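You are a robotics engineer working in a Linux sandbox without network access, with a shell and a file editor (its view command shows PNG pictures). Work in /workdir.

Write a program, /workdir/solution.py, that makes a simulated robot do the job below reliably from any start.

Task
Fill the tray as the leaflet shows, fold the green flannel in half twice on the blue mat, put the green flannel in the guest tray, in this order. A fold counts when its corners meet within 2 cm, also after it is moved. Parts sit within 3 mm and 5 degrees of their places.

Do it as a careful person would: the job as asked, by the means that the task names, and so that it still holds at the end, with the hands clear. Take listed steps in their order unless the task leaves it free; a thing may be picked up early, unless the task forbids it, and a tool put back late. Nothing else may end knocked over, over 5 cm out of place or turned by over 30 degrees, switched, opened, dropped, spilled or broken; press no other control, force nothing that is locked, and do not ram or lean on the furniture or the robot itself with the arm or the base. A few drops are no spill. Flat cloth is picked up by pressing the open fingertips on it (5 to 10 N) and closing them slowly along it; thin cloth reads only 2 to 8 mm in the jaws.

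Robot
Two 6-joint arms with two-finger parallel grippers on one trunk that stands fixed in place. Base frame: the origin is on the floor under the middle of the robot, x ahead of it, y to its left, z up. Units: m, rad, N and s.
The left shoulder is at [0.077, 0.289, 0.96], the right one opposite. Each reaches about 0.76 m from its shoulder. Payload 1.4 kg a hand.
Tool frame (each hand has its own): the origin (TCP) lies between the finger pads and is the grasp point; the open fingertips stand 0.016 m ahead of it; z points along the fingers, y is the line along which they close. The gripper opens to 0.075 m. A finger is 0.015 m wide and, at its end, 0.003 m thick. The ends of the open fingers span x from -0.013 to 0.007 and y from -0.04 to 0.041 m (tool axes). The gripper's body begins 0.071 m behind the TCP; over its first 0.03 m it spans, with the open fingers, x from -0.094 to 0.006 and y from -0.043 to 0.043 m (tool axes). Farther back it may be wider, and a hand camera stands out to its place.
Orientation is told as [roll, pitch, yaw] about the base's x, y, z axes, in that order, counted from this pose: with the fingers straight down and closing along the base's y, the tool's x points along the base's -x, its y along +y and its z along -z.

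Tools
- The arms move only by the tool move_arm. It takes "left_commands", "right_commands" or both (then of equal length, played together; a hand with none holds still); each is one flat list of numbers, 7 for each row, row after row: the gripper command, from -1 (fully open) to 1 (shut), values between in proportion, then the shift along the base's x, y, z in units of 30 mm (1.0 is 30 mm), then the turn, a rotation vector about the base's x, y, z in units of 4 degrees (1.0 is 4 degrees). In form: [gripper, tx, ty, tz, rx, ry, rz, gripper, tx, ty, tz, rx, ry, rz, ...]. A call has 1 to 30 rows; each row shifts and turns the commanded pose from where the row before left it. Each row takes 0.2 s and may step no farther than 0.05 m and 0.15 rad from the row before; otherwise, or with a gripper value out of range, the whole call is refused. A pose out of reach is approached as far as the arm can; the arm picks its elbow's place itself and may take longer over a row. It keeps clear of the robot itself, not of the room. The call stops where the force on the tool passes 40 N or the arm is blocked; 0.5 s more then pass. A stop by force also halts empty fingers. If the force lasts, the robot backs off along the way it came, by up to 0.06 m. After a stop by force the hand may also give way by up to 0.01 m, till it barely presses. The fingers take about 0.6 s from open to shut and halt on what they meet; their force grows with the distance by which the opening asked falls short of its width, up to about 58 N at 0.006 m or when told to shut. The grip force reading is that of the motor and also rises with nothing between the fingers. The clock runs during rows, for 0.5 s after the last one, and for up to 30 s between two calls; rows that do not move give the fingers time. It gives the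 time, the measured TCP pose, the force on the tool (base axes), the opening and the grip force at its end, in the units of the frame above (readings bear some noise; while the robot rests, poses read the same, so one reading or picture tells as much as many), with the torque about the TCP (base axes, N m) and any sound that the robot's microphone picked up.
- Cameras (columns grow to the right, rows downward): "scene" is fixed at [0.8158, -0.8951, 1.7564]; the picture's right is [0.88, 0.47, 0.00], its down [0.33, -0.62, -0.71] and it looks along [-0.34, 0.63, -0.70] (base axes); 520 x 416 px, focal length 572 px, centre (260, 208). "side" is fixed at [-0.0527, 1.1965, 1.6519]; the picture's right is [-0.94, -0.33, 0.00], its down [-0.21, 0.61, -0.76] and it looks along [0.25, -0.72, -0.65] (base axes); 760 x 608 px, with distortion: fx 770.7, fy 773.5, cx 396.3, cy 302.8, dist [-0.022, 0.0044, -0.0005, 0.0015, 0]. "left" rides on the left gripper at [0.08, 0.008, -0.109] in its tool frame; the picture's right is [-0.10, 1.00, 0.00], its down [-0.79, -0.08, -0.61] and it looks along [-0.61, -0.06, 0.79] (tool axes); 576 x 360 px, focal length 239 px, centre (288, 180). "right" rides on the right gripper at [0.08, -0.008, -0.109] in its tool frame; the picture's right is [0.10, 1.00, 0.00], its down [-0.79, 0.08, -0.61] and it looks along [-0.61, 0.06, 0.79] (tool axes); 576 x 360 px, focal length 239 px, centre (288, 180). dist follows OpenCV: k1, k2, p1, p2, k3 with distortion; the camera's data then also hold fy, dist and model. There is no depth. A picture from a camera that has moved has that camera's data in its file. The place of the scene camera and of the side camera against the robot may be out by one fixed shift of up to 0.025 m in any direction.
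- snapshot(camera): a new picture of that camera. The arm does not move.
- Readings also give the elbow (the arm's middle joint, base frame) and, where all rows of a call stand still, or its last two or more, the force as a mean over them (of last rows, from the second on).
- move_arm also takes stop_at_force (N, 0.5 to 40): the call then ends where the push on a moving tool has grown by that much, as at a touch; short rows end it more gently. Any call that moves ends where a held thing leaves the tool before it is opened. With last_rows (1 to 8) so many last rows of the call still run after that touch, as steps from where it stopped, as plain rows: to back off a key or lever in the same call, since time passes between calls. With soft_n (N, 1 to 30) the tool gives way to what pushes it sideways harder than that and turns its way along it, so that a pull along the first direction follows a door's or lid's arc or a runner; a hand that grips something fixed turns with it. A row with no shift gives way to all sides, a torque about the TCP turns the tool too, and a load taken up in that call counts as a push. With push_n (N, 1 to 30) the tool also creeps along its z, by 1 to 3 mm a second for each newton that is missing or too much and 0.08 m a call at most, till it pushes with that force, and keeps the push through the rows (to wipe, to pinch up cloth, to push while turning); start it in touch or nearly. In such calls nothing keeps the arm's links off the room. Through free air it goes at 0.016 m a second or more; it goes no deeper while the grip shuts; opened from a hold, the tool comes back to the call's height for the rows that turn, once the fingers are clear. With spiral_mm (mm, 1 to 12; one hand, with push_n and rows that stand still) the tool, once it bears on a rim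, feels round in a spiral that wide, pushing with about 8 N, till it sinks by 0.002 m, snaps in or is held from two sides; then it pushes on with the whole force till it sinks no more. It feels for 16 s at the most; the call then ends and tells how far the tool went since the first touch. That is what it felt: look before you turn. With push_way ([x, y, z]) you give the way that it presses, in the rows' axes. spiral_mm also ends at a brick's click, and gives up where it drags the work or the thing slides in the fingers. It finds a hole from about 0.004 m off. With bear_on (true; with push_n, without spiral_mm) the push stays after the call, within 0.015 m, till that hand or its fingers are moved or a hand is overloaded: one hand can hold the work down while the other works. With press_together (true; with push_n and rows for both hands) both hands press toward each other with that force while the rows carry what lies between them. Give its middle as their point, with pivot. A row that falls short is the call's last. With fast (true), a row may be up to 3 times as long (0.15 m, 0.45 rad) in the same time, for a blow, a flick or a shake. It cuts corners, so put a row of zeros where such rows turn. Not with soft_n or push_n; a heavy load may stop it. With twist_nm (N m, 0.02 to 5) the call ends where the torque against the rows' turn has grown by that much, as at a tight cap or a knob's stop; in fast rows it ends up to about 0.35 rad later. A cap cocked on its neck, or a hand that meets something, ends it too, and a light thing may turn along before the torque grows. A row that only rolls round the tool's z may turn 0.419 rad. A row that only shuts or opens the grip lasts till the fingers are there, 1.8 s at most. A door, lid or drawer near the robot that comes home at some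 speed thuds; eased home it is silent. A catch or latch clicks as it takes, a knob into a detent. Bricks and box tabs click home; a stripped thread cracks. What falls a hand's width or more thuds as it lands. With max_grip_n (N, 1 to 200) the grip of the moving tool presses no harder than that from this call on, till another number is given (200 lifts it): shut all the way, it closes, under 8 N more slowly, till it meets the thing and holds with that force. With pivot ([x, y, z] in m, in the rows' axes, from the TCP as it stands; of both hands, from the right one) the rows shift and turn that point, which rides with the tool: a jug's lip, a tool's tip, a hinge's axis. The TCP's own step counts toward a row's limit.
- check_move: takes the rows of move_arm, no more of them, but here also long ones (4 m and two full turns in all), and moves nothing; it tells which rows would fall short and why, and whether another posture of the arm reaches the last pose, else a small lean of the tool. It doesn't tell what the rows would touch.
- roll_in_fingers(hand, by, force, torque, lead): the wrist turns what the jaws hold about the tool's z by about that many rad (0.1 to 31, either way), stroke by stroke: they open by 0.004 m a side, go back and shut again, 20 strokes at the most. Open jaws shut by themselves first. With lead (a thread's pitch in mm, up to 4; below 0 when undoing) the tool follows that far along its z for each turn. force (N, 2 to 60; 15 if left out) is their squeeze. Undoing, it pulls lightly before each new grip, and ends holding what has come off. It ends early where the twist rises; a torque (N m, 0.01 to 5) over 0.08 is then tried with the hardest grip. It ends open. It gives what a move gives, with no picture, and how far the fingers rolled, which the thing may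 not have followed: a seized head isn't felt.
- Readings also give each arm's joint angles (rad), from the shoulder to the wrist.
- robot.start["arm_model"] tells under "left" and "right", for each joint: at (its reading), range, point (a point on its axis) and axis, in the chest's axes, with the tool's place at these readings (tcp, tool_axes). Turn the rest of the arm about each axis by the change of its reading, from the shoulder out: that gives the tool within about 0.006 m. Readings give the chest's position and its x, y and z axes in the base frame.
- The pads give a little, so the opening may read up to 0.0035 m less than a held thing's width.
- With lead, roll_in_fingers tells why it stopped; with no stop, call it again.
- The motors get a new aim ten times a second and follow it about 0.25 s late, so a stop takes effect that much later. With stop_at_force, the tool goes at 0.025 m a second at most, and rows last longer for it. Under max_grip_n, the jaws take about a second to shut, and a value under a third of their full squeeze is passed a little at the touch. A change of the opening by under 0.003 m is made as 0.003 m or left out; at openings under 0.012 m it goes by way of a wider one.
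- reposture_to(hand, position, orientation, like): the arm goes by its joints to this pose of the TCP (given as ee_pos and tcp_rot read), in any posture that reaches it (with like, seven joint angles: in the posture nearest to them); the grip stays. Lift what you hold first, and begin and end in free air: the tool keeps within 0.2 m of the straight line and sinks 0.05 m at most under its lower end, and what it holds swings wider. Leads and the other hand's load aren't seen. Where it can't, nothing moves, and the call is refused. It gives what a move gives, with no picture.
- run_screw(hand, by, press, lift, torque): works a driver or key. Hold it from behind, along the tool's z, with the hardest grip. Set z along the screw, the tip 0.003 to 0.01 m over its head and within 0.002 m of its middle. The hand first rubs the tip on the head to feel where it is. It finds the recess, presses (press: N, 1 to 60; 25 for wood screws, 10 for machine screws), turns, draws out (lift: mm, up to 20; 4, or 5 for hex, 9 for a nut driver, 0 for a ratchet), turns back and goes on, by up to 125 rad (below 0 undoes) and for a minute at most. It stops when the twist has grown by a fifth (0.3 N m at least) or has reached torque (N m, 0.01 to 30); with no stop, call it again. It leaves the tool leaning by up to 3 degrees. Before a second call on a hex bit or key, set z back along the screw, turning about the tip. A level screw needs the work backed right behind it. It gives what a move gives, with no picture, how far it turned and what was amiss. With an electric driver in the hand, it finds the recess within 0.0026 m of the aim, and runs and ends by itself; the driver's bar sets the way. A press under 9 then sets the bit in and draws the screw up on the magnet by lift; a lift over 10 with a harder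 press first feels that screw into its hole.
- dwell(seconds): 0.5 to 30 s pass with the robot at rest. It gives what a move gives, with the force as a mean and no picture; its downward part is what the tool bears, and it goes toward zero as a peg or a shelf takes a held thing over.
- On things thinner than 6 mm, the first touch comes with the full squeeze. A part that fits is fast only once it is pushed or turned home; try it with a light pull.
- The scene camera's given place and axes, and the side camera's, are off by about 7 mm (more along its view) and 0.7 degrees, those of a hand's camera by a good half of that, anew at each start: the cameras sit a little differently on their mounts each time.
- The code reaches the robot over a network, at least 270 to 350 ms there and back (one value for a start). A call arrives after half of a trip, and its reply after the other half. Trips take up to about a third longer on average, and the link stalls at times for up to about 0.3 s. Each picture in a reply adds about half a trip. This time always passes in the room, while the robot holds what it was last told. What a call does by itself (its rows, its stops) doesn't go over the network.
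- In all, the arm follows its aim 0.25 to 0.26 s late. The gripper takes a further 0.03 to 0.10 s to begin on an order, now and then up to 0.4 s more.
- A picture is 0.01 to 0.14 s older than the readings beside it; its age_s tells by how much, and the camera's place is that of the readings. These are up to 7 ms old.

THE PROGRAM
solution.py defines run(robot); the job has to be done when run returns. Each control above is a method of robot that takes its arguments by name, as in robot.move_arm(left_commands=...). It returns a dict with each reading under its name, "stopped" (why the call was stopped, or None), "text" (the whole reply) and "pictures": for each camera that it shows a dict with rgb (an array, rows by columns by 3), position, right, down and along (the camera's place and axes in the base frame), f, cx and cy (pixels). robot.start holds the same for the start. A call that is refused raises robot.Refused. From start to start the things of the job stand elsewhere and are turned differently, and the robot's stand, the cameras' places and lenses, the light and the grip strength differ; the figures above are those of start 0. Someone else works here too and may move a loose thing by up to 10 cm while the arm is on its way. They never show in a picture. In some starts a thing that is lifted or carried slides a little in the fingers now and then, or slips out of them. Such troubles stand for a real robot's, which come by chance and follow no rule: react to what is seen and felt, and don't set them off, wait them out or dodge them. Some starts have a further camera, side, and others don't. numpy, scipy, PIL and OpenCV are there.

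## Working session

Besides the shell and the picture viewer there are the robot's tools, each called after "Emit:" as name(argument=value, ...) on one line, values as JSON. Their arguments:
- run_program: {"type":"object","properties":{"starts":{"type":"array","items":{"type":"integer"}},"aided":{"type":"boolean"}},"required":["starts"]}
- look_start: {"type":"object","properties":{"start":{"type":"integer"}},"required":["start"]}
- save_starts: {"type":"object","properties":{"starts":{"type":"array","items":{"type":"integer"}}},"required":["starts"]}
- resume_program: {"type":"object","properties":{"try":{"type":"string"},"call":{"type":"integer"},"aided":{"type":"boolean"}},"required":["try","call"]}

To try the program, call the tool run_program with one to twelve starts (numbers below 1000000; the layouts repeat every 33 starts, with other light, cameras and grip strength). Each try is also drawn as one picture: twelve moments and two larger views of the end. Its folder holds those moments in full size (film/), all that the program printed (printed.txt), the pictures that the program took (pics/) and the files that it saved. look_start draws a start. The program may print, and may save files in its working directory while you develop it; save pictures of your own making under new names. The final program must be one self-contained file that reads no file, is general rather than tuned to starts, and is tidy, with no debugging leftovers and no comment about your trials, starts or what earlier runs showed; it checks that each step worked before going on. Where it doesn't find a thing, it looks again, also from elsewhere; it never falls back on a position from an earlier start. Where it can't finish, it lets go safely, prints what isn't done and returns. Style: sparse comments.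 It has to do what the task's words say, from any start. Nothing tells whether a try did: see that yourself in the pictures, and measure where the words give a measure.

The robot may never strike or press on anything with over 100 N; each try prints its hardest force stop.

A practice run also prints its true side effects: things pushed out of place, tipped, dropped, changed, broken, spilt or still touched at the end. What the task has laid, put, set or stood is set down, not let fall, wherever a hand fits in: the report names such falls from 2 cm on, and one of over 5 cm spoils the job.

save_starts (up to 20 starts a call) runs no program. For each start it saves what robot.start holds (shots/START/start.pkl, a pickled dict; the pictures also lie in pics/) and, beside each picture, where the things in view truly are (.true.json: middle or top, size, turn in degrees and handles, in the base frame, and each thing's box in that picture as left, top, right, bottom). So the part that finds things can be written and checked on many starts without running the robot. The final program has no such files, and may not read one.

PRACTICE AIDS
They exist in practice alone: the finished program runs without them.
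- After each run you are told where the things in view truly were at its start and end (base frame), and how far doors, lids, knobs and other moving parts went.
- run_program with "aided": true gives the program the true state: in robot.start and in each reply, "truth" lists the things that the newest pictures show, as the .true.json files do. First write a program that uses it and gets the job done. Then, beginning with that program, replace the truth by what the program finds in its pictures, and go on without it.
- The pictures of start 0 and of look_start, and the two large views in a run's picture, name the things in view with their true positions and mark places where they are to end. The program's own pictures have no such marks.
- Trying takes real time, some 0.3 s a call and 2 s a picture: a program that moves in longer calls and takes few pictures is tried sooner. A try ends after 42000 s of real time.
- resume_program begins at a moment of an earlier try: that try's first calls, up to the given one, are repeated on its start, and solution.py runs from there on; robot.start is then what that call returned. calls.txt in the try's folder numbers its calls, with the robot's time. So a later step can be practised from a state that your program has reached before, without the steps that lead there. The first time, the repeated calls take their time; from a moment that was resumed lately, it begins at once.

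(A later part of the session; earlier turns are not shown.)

```bash
cd /workdir && ls && wc -l src/*.py
```

```text
__pycache__
mk.sh
pics
runs
shots
solution.py
src
src_v1
src_v2
src_v3
src_v4
start0
tools
twin
v
   135 src/cam.py
   494 src/cloth.py
    58 src/dev.py
   418 src/fill.py
   242 src/kin.py
   146 src/outline.py
    38 src/p1.py
    32 src/p2.py
   354 src/parts.py
   186 src/plan.py
    25 src/q0.py
     5 src/q1.py
    20 src/q2.py
    13 src/q3.py
   367 src/rig.py
    30 src/setup.py
   278 src/world.py
    16 src/x1.py
    40 src/x2.py
   180 src/x3.py
    18 src/x3b.py
    42 src/x4.py
    25 src/x5.py
    21 src/x6.py
    24 src/x7.py
    45 src/x_base.py
    62 src/y0.py
    43 src/y1.py
    23 src/y2.py
    34 src/y3.py
    35 src/z0.py
    42 src/z1.py
    20 src/z2.py
    25 src/z3.py
    40 src/z4.py
    45 src/z5.py
   147 src/z6.py
    24 src/z7.py
    61 src/z8.py
    65 src/z9.py
  3918 total
```

```bash
cd /workdir && cat src/cloth.py
```

```text
# ---------------------------------------------------------------- handling the flannel

ACROSS = np.pi / 2
AHEAD, LEFT = np.array([1.0, 0.0]), np.array([0.0, 1.0])
TRAIL_WAY = towards(0.9)
LEAST_LEAN = {'left': 0.0, 'right': 0.35}
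SLIDE = 0.007
FOUR_LAYERS = 0.0098


class Flannel:
    def __init__(self, rig):
        self.rig = rig
        self.left, self.right = rig.arms['left'], rig.arms['right']
        self.mat_corner = rig.world.mat[:2] - MAT_HALF
        self.station = self.choose_station()
        self.folds = 0
        self.loose = None
        self.tried = []

    def choose_station(self):
        """Where the near right corner is to lie: well on the mat, yet within the right arm's reach."""
        for share in np.linspace(1, 0, 11):
            roomy = np.maximum(self.mat_corner + [0.06, 0.052], [0.295, 0.15])
            tight = np.maximum(self.mat_corner + [0.02, 0.012], [0.295, 0.1])
            spot = tight + share * (roomy - tight)
            if self.pinch_pose(self.right, spot + 0.03, ACROSS, most=0.62):
                break
        return spot

    def floor(self, xy):
        return float(floor_at(xy, self.rig.world.tray))

    def level(self, xy, heading):
        """Whether a pinch there stays on the table or on the floor of the bay."""
        spots = xy + np.array(list(itertools.product((-0.01, 0.01), np.linspace(-0.032, 0.032, 9)))) @ rz(heading)[:2, :2].T
        floors = floor_at(spots, self.rig.world.tray)
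        return floors.min() == floors.max() < TABLE + TRAY_HIGH and spots[:, 0].min() > self.mat_corner[0] - 0.02

    def pinch_pose(self, arm, xy, heading, top=0.005, most=0.77, roll=0.0, width=0.06):
        if not self.level(xy, heading):
            return None
        tip = at(xy - SLIDE * towards(heading) * (arm is self.right), self.floor(xy) + top)
        pose = arm.leaning(tip_pose(tip, rz(heading) @ rx(-roll) @ DOWN), heading, most, 0.06, LEAST_LEAN[arm.hand])
        if not pose or not arm.reaches(shifted(pose, 0.03 * UP), 0.02) or robot_distance(carry(pose, [0.085, 0, -0.117])) < 0.045:
            return None
        alone = arm is self.right and not self.holds(self.left)
        return pose if self.rig.clearance(arm, [arm.joints_for(pose)], width, floor=0, alone=alone) > 0.003 else None

    def pinch_along(self, arm, xy, way, top=0.005, stray=1.5):
        """A pose that closes as nearly along that way as the arm can, or None."""
        for off in sorted(np.linspace(-stray, stray, 17), key=abs):
            for heading in sorted(wrap(bearing(way) + off + np.array([ACROSS, -ACROSS])), key=lambda h: abs(wrap(h - 1.0))):
                pose = self.pinch_pose(arm, xy, heading, top)
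                if pose:
                    return pose
        return None

    def hold(self, arm, tip, heading, toward=None):
        for back in np.arange(0, 1, 0.05) * np.sign(heading - facing(arm.hand, tip)):
            pose = arm.leaning(tip_pose(tip, tool_rot(heading - back, 0)), toward, least=LEAST_LEAN[arm.hand])
            if pose:
                return pose
        raise Trouble(f'the {arm.hand} arm cannot hold the flannel there')

    def rolled(self, arm, tip, heading, roll):
        """A pose that tilts the pinched ridge about its own length."""
        for lean in np.arange(LEAST_LEAN[arm.hand], 1.2, 0.025):
            pose = tip_pose(tip, rz(heading) @ rx(-roll) @ ry(-lean) @ DOWN)
            if arm.reaches(pose, 0.04):
                return pose
        raise Trouble(f'the {arm.hand} arm cannot hold the flannel there')

    def has_room(self, arm, poses, opening=None):
        return self.rig.clearance(arm, list(map(arm.joints_for, poses)), opening, TABLE - 0.01, alone=True) > 0.002

    def glide(self, paths, pace, **options):
        for arm, poses in paths.items():
            if not self.has_room(arm, poses):
                raise Trouble(f'the {arm.hand} hand has no room')
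        return self.rig.follow({arm.hand: poses for arm, poses in paths.items()}, pace, **options)

    @staticmethod
    def holds(arm):
        return arm.grip > 0.99 and 0.0007 < arm.opening < 0.035

    def check_hold(self, *arms):
        if not all(map(self.holds, arms)):
            raise Trouble('the flannel is not in the fingers')

    def hover(self, arm, pose, width):
        if pose is None:
            raise Trouble(f'the {arm.hand} hand cannot pinch the flannel where it lies')
        if arm is self.right:
            self.make_way()
        if not self.rig.travel(arm, arm.leaning(shifted(pose, 0.07 * UP)) or pose, opening=width):
            raise Trouble(f'the {arm.hand} hand was stopped on its way')

    def pinch(self, poses, force=7.0, shift=np.zeros(3)):
        """From hovering, press the open fingertips on the cloth and close them slowly."""
        rig = self.rig
        if not rig.follow({arm.hand: [shifted(pose, 0.03 * UP), shifted(pose, 0.014 * UP)] for arm, pose in poses.items()}, 0.02):
            raise Trouble('the fingers were stopped above the flannel')
        presses = {arm: 0.7 * at(pose[0] - arm.pose[0], 0) - (0.003 + force * arm.give(pose)) * UP for arm, pose in poses.items()}
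        rig.follow({arm.hand: [shifted(pose, presses[arm])] for arm, pose in poses.items()}, 0.01, rest=1)
        if not self.jaws(poses, 0, 10, shift):
            self.jaws(poses, 0, 1)
        rig.follow({arm.hand: [shifted(pose, shift + 0.012 * UP)] for arm, pose in poses.items()}, 0.02)
        self.check_hold(*poses)

    def take(self, arm, pose, width=0.058, **options):
        self.hover(arm, pose, width)
        self.pinch({arm: pose}, **options)

    def jaws(self, arms, width, rows, shift=np.zeros(3)):
        return self.rig.send({arm.hand: [shifted(arm.aim, shift * (k + 1) / rows) for k in range(rows)] for arm in arms},
                             {arm.hand: 1 - 2 * np.linspace(arm.opening, width, rows + 1)[1:].clip(0, JAW) / JAW for arm in arms})

    def move(self, tips, headings=None, pace=0.03, toward=None, **options):
        """Take the fingertips through these points, leaning as little as they may; headings are those at the end."""
        chains = {arm: np.array([tip_of(arm.aimed())] + list(points)) for arm, points in tips.items()}
        counts = np.maximum(1, np.ceil(np.max([norm(np.diff(c, axis=0)) for c in chains.values()], 0) / 0.03)).astype(int)
        paths = {}
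        for arm, points in chains.items():
            R = arm.aimed()[1]
            upright = turn(cross(R[:, 2], -UP) * np.arccos(min(-R[2, 2], 1)) / max(norm(R[:2, 2]), 1e-9)) @ R
            first = bearing(-upright[:, 0])
            steps = [a + (b - a) * (k + 1) / n for a, b, n in zip(points, points[1:], counts) for k in range(n)]
            turns = np.linspace(first, (headings or {}).get(arm, first), len(steps) + 1)[1:]
            off = turn_vec(R @ self.hold(arm, points[0], first, toward)[1].T)
            paths[arm] = []
            for k, (tip, heading) in enumerate(zip(steps, turns)):
                pose = self.hold(arm, tip, heading, toward)
                eased = tip_pose(tip, turn(off * max(0, 1 - (k + 1) / 4)) @ pose[1])
                paths[arm].append(eased if arm.reaches(eased, 0.01) else pose)
        return self.glide(paths, pace, **options)

    def carry(self, tips, *arguments, **options):
        arrived = self.move(tips, *arguments, **options)
        self.check_hold(*tips)
        if not arrived:
            raise Trouble('the hands were stopped with the flannel')

    def let_go(self, *arms, width=0.05):
        self.jaws(arms, width, 4)
        self.rise(*arms)

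    def rise(self, *arms):
        self.rig.follow({arm.hand: [arm.leaning(shifted(arm.aimed(), 0.07 * UP), margin=0.0) or arm.aimed()] for arm in arms}, 0.025)

    def overlook(self, y, ahead=0.0, heading=ACROSS):
        for more in np.arange(0, 0.2, 0.04):
            with contextlib.suppress(Trouble):
                pose = self.hold(self.left, [max(self.mat_corner[0] + 0.08 + ahead, 0.3), y + more, TABLE + 0.26], heading)
                if self.rig.clearance(self.left, [self.left.joints_for(pose)], JAW) > 0.015:
                    return self.rig.travel(self.left, pose, opening=JAW)
        return False

    def make_way(self):
        """Take the empty left hand out of the right one's part of the mat."""
        if not self.holds(self.left) and tip_of(self.left.aimed())[1] < self.station[1] + 0.24:
            self.overlook(self.station[1] + 0.3)

    def survey(self, height=0.005, rows=(0.25, 0.11), more=False):
        """The flannel's outline; with more, it is looked at from further places if part of it is out of sight."""
        def from_above(*place):
            self.overlook(*place)
            return self.rig.look(self.left)

        views = [from_above(self.station[1] + y) for y in rows] + [from_above(self.station[1] + rows[-1], -0.04, 0.0)]
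        outline = Outline(self.rig.world, views, height)
        for y, ahead in ((0.0, 0.06), (0.4, 0.06), (-0.15, 0.0)):
            if more and (not outline.found or outline.hidden.mean() > 0.03):
                views.append(from_above(self.mat_corner[1] + y, ahead))
                outline = Outline(self.rig.world, views, height)
        if not outline.found:
            raise Trouble('the flannel is not to be seen')
        return outline

    def both(self, path, span, headings=None, origin=None, **options):
        """Carry both hands side by side; the path gives how far ahead of the station and how high."""
        x, y = self.station + [0, 0.03] if origin is None else origin
        self.carry({arm: [[x + ahead, y + aside, TABLE + z] for ahead, z in path]
                    for arm, aside in ((self.right, 0), (self.left, span))}, headings, **options)

    # ---- spreading

    def pick(self, corners, top_layer=False, most=JAW):
        """Pinch the first of these places that the left hand reaches; of too many layers, the top one."""
        left = self.left
        for corner in corners:
            rim = self.pinch_along(left, corner.tip + (0.022 if corner.square else 0.016) * corner.inward, corner.inward)
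            inner = self.pinch_along(left, corner.tip + 0.052 * corner.inward, corner.inward, 0.008 + 0.005 * self.folds, 0.8)
            if rim and not top_layer:
                self.take(left, rim)
                note('picked', self, corner.tip - self.station, corner.square)
                if not inner or left.opening < most:
                    return
                self.let_go(left, width=0.058)
            elif not inner:
                continue
            self.take(left, inner, force=5.0)
            note('picked top', self, corner.tip - self.station, corner.square)
            return
        raise Trouble('the flannel lies out of reach')

    def lay_tail(self, start):
        """Let the flannel hang from the left hand, set its lowest part down there and draw it out."""
        left = self.left
        tip = tip_of(left.aimed())
        way = towards(np.arccos(min((self.rig.world.mat[0] + 0.155 - start[0]) / 0.39, TRAIL_WAY[0])))
        path = [at(start + along * way, TABLE + z) for along, z in ((0.0, 0.43), (0.01, 0.385), (0.36, 0.06), (0.39, 0.025))]
        self.carry({left: [tip + 0.08 * UP, at((tip + path[0]) / 2, TABLE + 0.38), path[0]]}, {left: bearing(way) - ACROSS}, pace=0.04, rest=2)
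        self.folds, self.loose = 0, None
        self.carry({left: path[1:]})

    def see_tail(self):
        """The places to pinch at the end of what the left hand has drawn out, the outermost first."""
        views, grips = [], []
        for along in (0.05, 0.15):
            with contextlib.suppress(Trouble):
                views.append(self.rig.inspect(self.right, at(self.station + along * TRAIL_WAY, TABLE), 0.28))
            outline = Outline(self.rig.world, views, near=self.station)
            if outline.found:
                end = Corner(outline, (outline.points @ TRAIL_WAY).argmin())
                grips = [c for c in outline.grips(lambda spot: -spot @ TRAIL_WAY) if (c.tip - end.tip) @ TRAIL_WAY < 0.025] or [end]
                if end.seen:
                    break
        if not grips:
            raise Trouble('the flannel is not to be seen')
        return grips

    def take_tail(self, outline):
        """Trail the flannel by one end after another, till the right hand can take a single corner at the other end."""
        left, right = self.left, self.right

        def merit(spot):
            if self.loose is not None:
                return -2 * norm(spot - self.loose)
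            return norm(spot - outline.centre) - 0.1 * sum(norm(spot - other) < 0.05 for other in self.tried[-3:])

        grips = outline.grips(merit)
        self.tried += [c.tip for c in grips[:1]]
        for attempt in range(5):
            self.pick(grips, self.folds > 0, FOUR_LAYERS)
            start = self.station
            for _ in range(3):
                self.lay_tail(start)
                grips = self.see_tail()
                tail = grips[0]
                long = norm(tip_of(left.pose)[:2] - tail.tip) > 0.33 - 0.01 * attempt
                pose = tail.seen and self.pinch_along(right, tail.tip + 0.022 * tail.inward, tail.inward)
                note('kite', self, norm(tip_of(left.pose)[:2] - tail.tip), tail.tip - self.station, tail.square, bool(pose))
                if pose or not long and self.level(tail.tip, 0.0):
                    break
                self.rig.park(right)
                start = np.maximum(start + np.clip(self.station - tail.tip, -0.08, 0.08), self.station - 0.05)
            if pose and long:
                self.carry({left: [tip_of(left.aimed()) - at(0.04 * TRAIL_WAY, 0)]})
                self.take(right, pose)
                note('corner taken', self)
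                if right.opening < 0.0074:
                    return
                self.let_go(right)
            self.rig.park(right)
            self.let_go(left)
        raise Trouble('no corner of the flannel came free')

    def trail(self, span):
        """Let the cloth hang from both hands, then draw it onto the mat so that its lowest part stays behind."""
        self.both([(0.08, 0.22), (0.08, 0.33), (-0.025, 0.32)], span, {self.left: ACROSS, self.right: ACROSS}, rest=2)
        note('stretched', self, span, tip_of(self.left.pose)[1] - tip_of(self.right.pose)[1])
        self.folds, self.loose = 0, None
        self.both([(-0.025, 0.28), (0.065, 0.235), (0.19, 0.11)], span, pace=0.025)
        self.put_down(self.left)

    def put_down(self, arm):
        if arm is self.right:
            self.make_way()
        x, y, _ = tip_of(arm.aimed())
        for ahead in np.arange(0.04, -0.12, -0.02):
            with contextlib.suppress(Trouble):
                if self.has_room(arm, [self.hold(arm, [x + ahead, y, TABLE + 0.016], ACROSS)]):
                    break
        self.carry({arm: [[x + ahead, y, TABLE + 0.022]]}, {arm: ACROSS})
        self.let_go(arm)

    def spread(self, outline):
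        """Keep one corner in the right hand and change the left hand's, till the two are neighbours and lay the flannel out."""
        right = self.right
        self.take_tail(outline)
        for attempt in range(5):
            self.trail(0.228 if attempt else 0.275)
            outline = self.survey()
            note('trailed', self, bool(outline.near_edge()), outline.area / SHEET ** 2)
            grips = [c for c in outline.grips(lambda spot: -spot[0]) if c.square and norm(at(c.tip, TABLE) - tip_of(right.pose)) > 0.15]
            if outline.near_edge() or not grips or attempt == 4:
                break
            self.pick(grips)
        self.put_down(right)
        self.rig.park(right)
        return outline

    def recover(self):
        """Lay down whatever is held, on the mat, and clear the hands."""
        left, right = self.left, self.right
        with contextlib.suppress(Trouble):
            if self.holds(left) and self.holds(right):
                self.trail(np.clip(norm(tip_of(left.pose) - tip_of(right.pose)), 0.21, 0.27))
        with contextlib.suppress(Trouble):
            if self.holds(left) and not self.holds(right) and tip_of(left.pose)[2] > TABLE + 0.035:
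                self.free_hand(right)
                self.rig.park(right)
                self.lay_tail(self.station)
        for arm in (left, right):
            for spot in self.station + np.array([[0.12, 0.06], [0.05, 0.04], [0.0, 0.02]]) + 0.2 * LEFT * (arm is left):
                with contextlib.suppress(Trouble):
                    if self.holds(arm) and tip_of(arm.pose)[2] > TABLE + 0.035:
                        self.make_way()
                        self.carry({arm: [at(spot, TABLE + 0.025)]})
            self.free_hand(arm)
        self.rig.park(right)

    def free_hand(self, arm):
        if arm.grip > -0.3 or tip_of(arm.pose)[2] < TABLE + 0.06:
            self.let_go(arm)

    # ---- folding

    def corner_pinch(self, arm, corner):
        """A pinch at a near corner that closes across the near edge."""
        ahead, inward = (corner.first, corner.second) if arm is self.right else (corner.second, corner.first)
        return self.pinch_along(arm, corner.tip + 0.018 * ahead + 0.013 * inward, -left_of(inward) * SIDE[arm.hand], stray=0.4)

    def hand_over(self, corner):
        """Pull a corner to where the right hand reaches it."""
        self.pick([corner])
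        tip = tip_of(self.left.aimed())
        self.carry({self.left: [at(spot, TABLE + z) for spot, z in ((tip, 0.04), (self.station + 0.025, 0.04), (self.station + 0.03, 0.016))]})
        self.let_go(self.left)

    def take_near_corners(self, corners):
        corners = {self.left: corners[1], self.right: corners[0]}
        poses = {arm: self.corner_pinch(arm, corner) for arm, corner in corners.items()}
        for arm, pose in poses.items():
            self.hover(arm, all(poses.values()) and pose or None, 0.055)
        for arm, rough in corners.items():
            corner = Outline(self.rig.world, [self.rig.look(arm)], near=rough.tip).corner_near(rough.tip, rough.inward, 0.02)
            poses[arm] = corner and self.corner_pinch(arm, corner) or poses[arm]
        self.pinch(poses)
        note('near taken', self)
        if max(arm.opening for arm in poses) > 0.007:
            raise Trouble('a corner is doubled')

    def laid_corners(self, spots, within):
        """Each hand's camera finds the corner that lies below its own."""
        corners = [Outline(self.rig.world, [self.rig.look(arm)], near=spot).corner_near(spot, AHEAD + side * LEFT, within)
                   for arm, spot, side in zip((self.right, self.left), spots, (1, -1))]
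        note('laid', self, [c and c.tip for c in corners])
        if None in corners or abs(norm(corners[0].tip - corners[1].tip) - SHEET) > 0.015:
            return None
        return np.array([c.tip for c in corners])

    def fold_once(self, corners):
        """Lift the near edge, lay the far half down first, and bring the held corners back onto the others."""
        self.take_near_corners(corners)
        arms, span = (self.right, self.left), SHEET - 0.028
        origin = np.array([max(self.mat_corner[0] + 0.035, 0.31), self.station[1] + 0.025])
        headings = dict.fromkeys(arms, ACROSS)
        self.both([(0.08, 0.12)], span, headings, origin)
        for _ in range(4):
            self.both([(0.08, 0.32), (-0.04, 0.32)], span, headings, origin, rest=4)
            self.both([(-0.04, 0.292), (0.075, 0.26), (0.19, 0.135), (0.17, 0.11), (0.1, 0.095)], span, headings, origin, pace=0.025)
            below = self.laid_corners(origin + [[0.015, -0.015], [0.015, span + 0.014]], 0.06)
            if below is not None and abs(below[0, 0] - below[1, 0]) < 0.04:
                short = max(self.mat_corner[0] + 0.005, 0.302) - below[0, 0]
                if short < 0:
                    break
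                origin = origin + (short + 0.012) * AHEAD
        else:
            raise Trouble('the lower half does not lie flat')
        along = unit(below[1] - below[0])
        ahead = -left_of(along)
        spots = below + np.outer([TUNE['xr'], TUNE['xl']], ahead) + np.outer([0.013 + TUNE['yr'], -0.013 + TUNE['yl']], along)

        sags = np.zeros((2, 3))

        def glide(*path):
            self.glide({arm: [self.rolled(arm, at(spot + more * ahead, TABLE + z) - sag, bearing(along), TUNE['roll']) for more, z in path]
                        for arm, spot, sag in zip(arms, spots, sags)}, 0.015)

        glide((0.02, 0.055), (0.012, 0.04))
        sags = np.array([tip_of(arm.pose) - tip_of(arm.aimed()) for arm in arms]).clip(-0.008, 0.008)
        glide((0, TUNE['z']))
        self.check_hold(*arms)
        note('down', self, [tip_of(arm.pose) - at(spot, TABLE) for arm, spot in zip(arms, spots)], sags)
        self.folds, self.loose = 1, below[1]
        self.jaws(arms, TUNE['open'], 4)
        glide((-0.035, TUNE['z'] + 0.008), (-0.04, TUNE['z'] + 0.026))
        self.rise(*arms)
        return below

    def reopen(self, quad):
        """Lift the strip's top layer with both hands and lay the flannel out again."""
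        along = unit(quad[3] - quad[0])
        ahead = -left_of(along)
        poses = {self.left: self.pinch_along(self.left, quad[3] + 0.06 * ahead - 0.02 * along, ahead, 0.011, 0.5),
                 self.right: self.pinch_along(self.right, quad[0] + 0.06 * ahead + 0.014 * along, ahead, 0.011, 0.5)}
        for arm, pose in poses.items():
            self.hover(arm, all(poses.values()) and pose or None, 0.055)
        self.pinch(poses, 5.0)
        note('reopening', self)
        self.trail(0.27)
        self.put_down(self.right)
        self.rig.park(self.right)

    def fold_again(self, quad):
        """Turn the strip's left end over onto its right end."""
        left, rig = self.left, self.rig
        ahead = unit(quad[1] - quad[0] + quad[2] - quad[3])
        along = unit(quad[0] - quad[3])
        heading = bearing(left_of(along))
        spot = quad[3] + 0.07 * unit(quad[2] - quad[3]) + 0.02 * along
        self.take(left, self.pinch_pose(left, spot, heading), 0.06, shift=at(0.026 * along, 0))
        note('end taken', self)

        def poses(origin, path, eased=0.0):
            return [self.rolled(left, at(origin + y * along, TABLE + z), heading, eased - roll) for y, z, roll in path]

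        self.glide({left: poses(spot, ((0.026, 0.025, 0), (0.04, 0.065, 0.2), (0.08, 0.1, 0.5)))}, 0.02)
        self.check_hold(left)
        view = rig.inspect(self.right, at(quad[0] + 0.03 * ahead, TABLE), 0.25)
        rig.park(self.right)
        corner = self.follow_corner(view, quad[0], -along, ahead)
        note('still corner', self, corner, corner - quad[0])
        end = corner + 0.065 * left_of(along) - TUNE['y2'] * along
        for eased in np.arange(0, 0.41, 0.08):
            down = poses(end, ((-0.107, 0.115, 0.8), (-0.052, 0.095, 1.0), (-0.012, 0.06, 1.05), (0, 0.036, 1.05)), eased)
            away = poses(end, ((0.028, 0.036, 0.95), (0.062, 0.045 + 0.03 * eased, 0.85), (0.07, 0.11, 0.5)), eased)
            if self.has_room(left, down + away, 0.035):
                break
        self.glide({left: down}, 0.018)
        self.check_hold(left)
        note('down2', self, tip_of(left.pose) - at(end, TABLE), eased)
        self.folds, self.loose = 2, corner
        self.jaws([left], 0.035, 4)
        self.glide({left: away}, 0.012)

    def follow_corner(self, view, corner, along, ahead):
        """Where the two edges that met near this corner meet now."""
        outline = Outline(self.rig.world, [view], 0.008, near=corner)
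        points = outline.points - corner if outline.found else np.zeros((0, 2))
        u, v = points @ along, points @ ahead
        ends, sides = u[(u < 0.04) & (v > 0.015) & (v < 0.06)], v[(v < 0.03) & (u > 0.03) & (u < 0.08)]
        if min(len(ends), len(sides)) < 10:
            raise Trouble('the strip has shifted')
        return corner + np.median(ends) * along + np.median(sides) * ahead

    def stow(self, quad):
        """Lift the folded flannel by its near edge and trail it into the tray's bay, from right to left."""
        left, tray = self.left, self.rig.world.tray
        ahead = unit(quad[1] - quad[0] + quad[2] - quad[3])
        spot = quad[0] + TUNE['d3'] * unit(quad[3] - quad[0]) + 0.026 * ahead
        self.take(left, self.pinch_pose(left, spot, bearing(left_of(ahead)), 0.011, roll=0.2), JAW, force=8.0, shift=at(0.03 * ahead, 0))
        note('packet taken', self)
        self.carry({left: [at(spot + x * ahead, TABLE + z) for x, z in ((0.03, 0.045), (0.06, 0.12), (0.08, 0.18))]}, pace=0.02)
        path = ((-0.088, 0.175), (-0.088, 0.135), (-0.045, 0.115), (0.005, 0.065), (0.02, 0.04), (0.024, 0.022))
        points = carry(flat_pose(tray), [(BAY[0] + TUNE['d3'] - 0.072, y - 0.006, BAY_FLOOR + z) for y, z in path])
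        self.carry({left: points[:1]}, {left: tray[2]}, pace=0.025, rest=2)
        note('over bay', self)
        self.loose = carry(flat_pose(tray), at(BAY + [-0.08, 0.08], 0))[:2]
        self.carry({left: points[1:]}, pace=0.015)
        self.let_go(left, width=0.06)

    # ---- checking

    def peek(self, arms, target, heading, tilt):
        """A close look from that side, as slanting as the arms allow up to that tilt; None if they cannot."""
        for slant, distance in itertools.product(np.arange(tilt, max(tilt - 0.5, 0) - 0.01, -0.15), (0.17, 0.2, 0.24)):
            ray = at(np.sin(slant) * towards(heading), -np.cos(slant))
            for arm, lean, swerve in itertools.product(arms, np.arange(0, 1.1, 0.1), (0, 0.5, -0.5, 1.0, -1.0)):
                z = tool_rot(facing(arm.hand, target) + swerve, lean)[:, 2]
                if not 0.15 < np.arccos(z @ ray) < 0.9:
                    continue
                x = -unit(ray - (ray @ z) * z)
                R = np.column_stack([x, cross(z, x), z])
                pose = target - distance * ray - R @ [0.08, 0.008 * SIDE[arm.hand], -0.109], R
                if arm.reaches(pose, 0.05) and tip_of(pose)[2] > TABLE + 0.065 and self.rig.clearance(arm, [arm.joints_for(pose)], JAW) > 0.022:
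                    with contextlib.suppress(Trouble):
                        if self.rig.travel(arm, pose, JAW):
                            return self.rig.look(arm)
        return None
```

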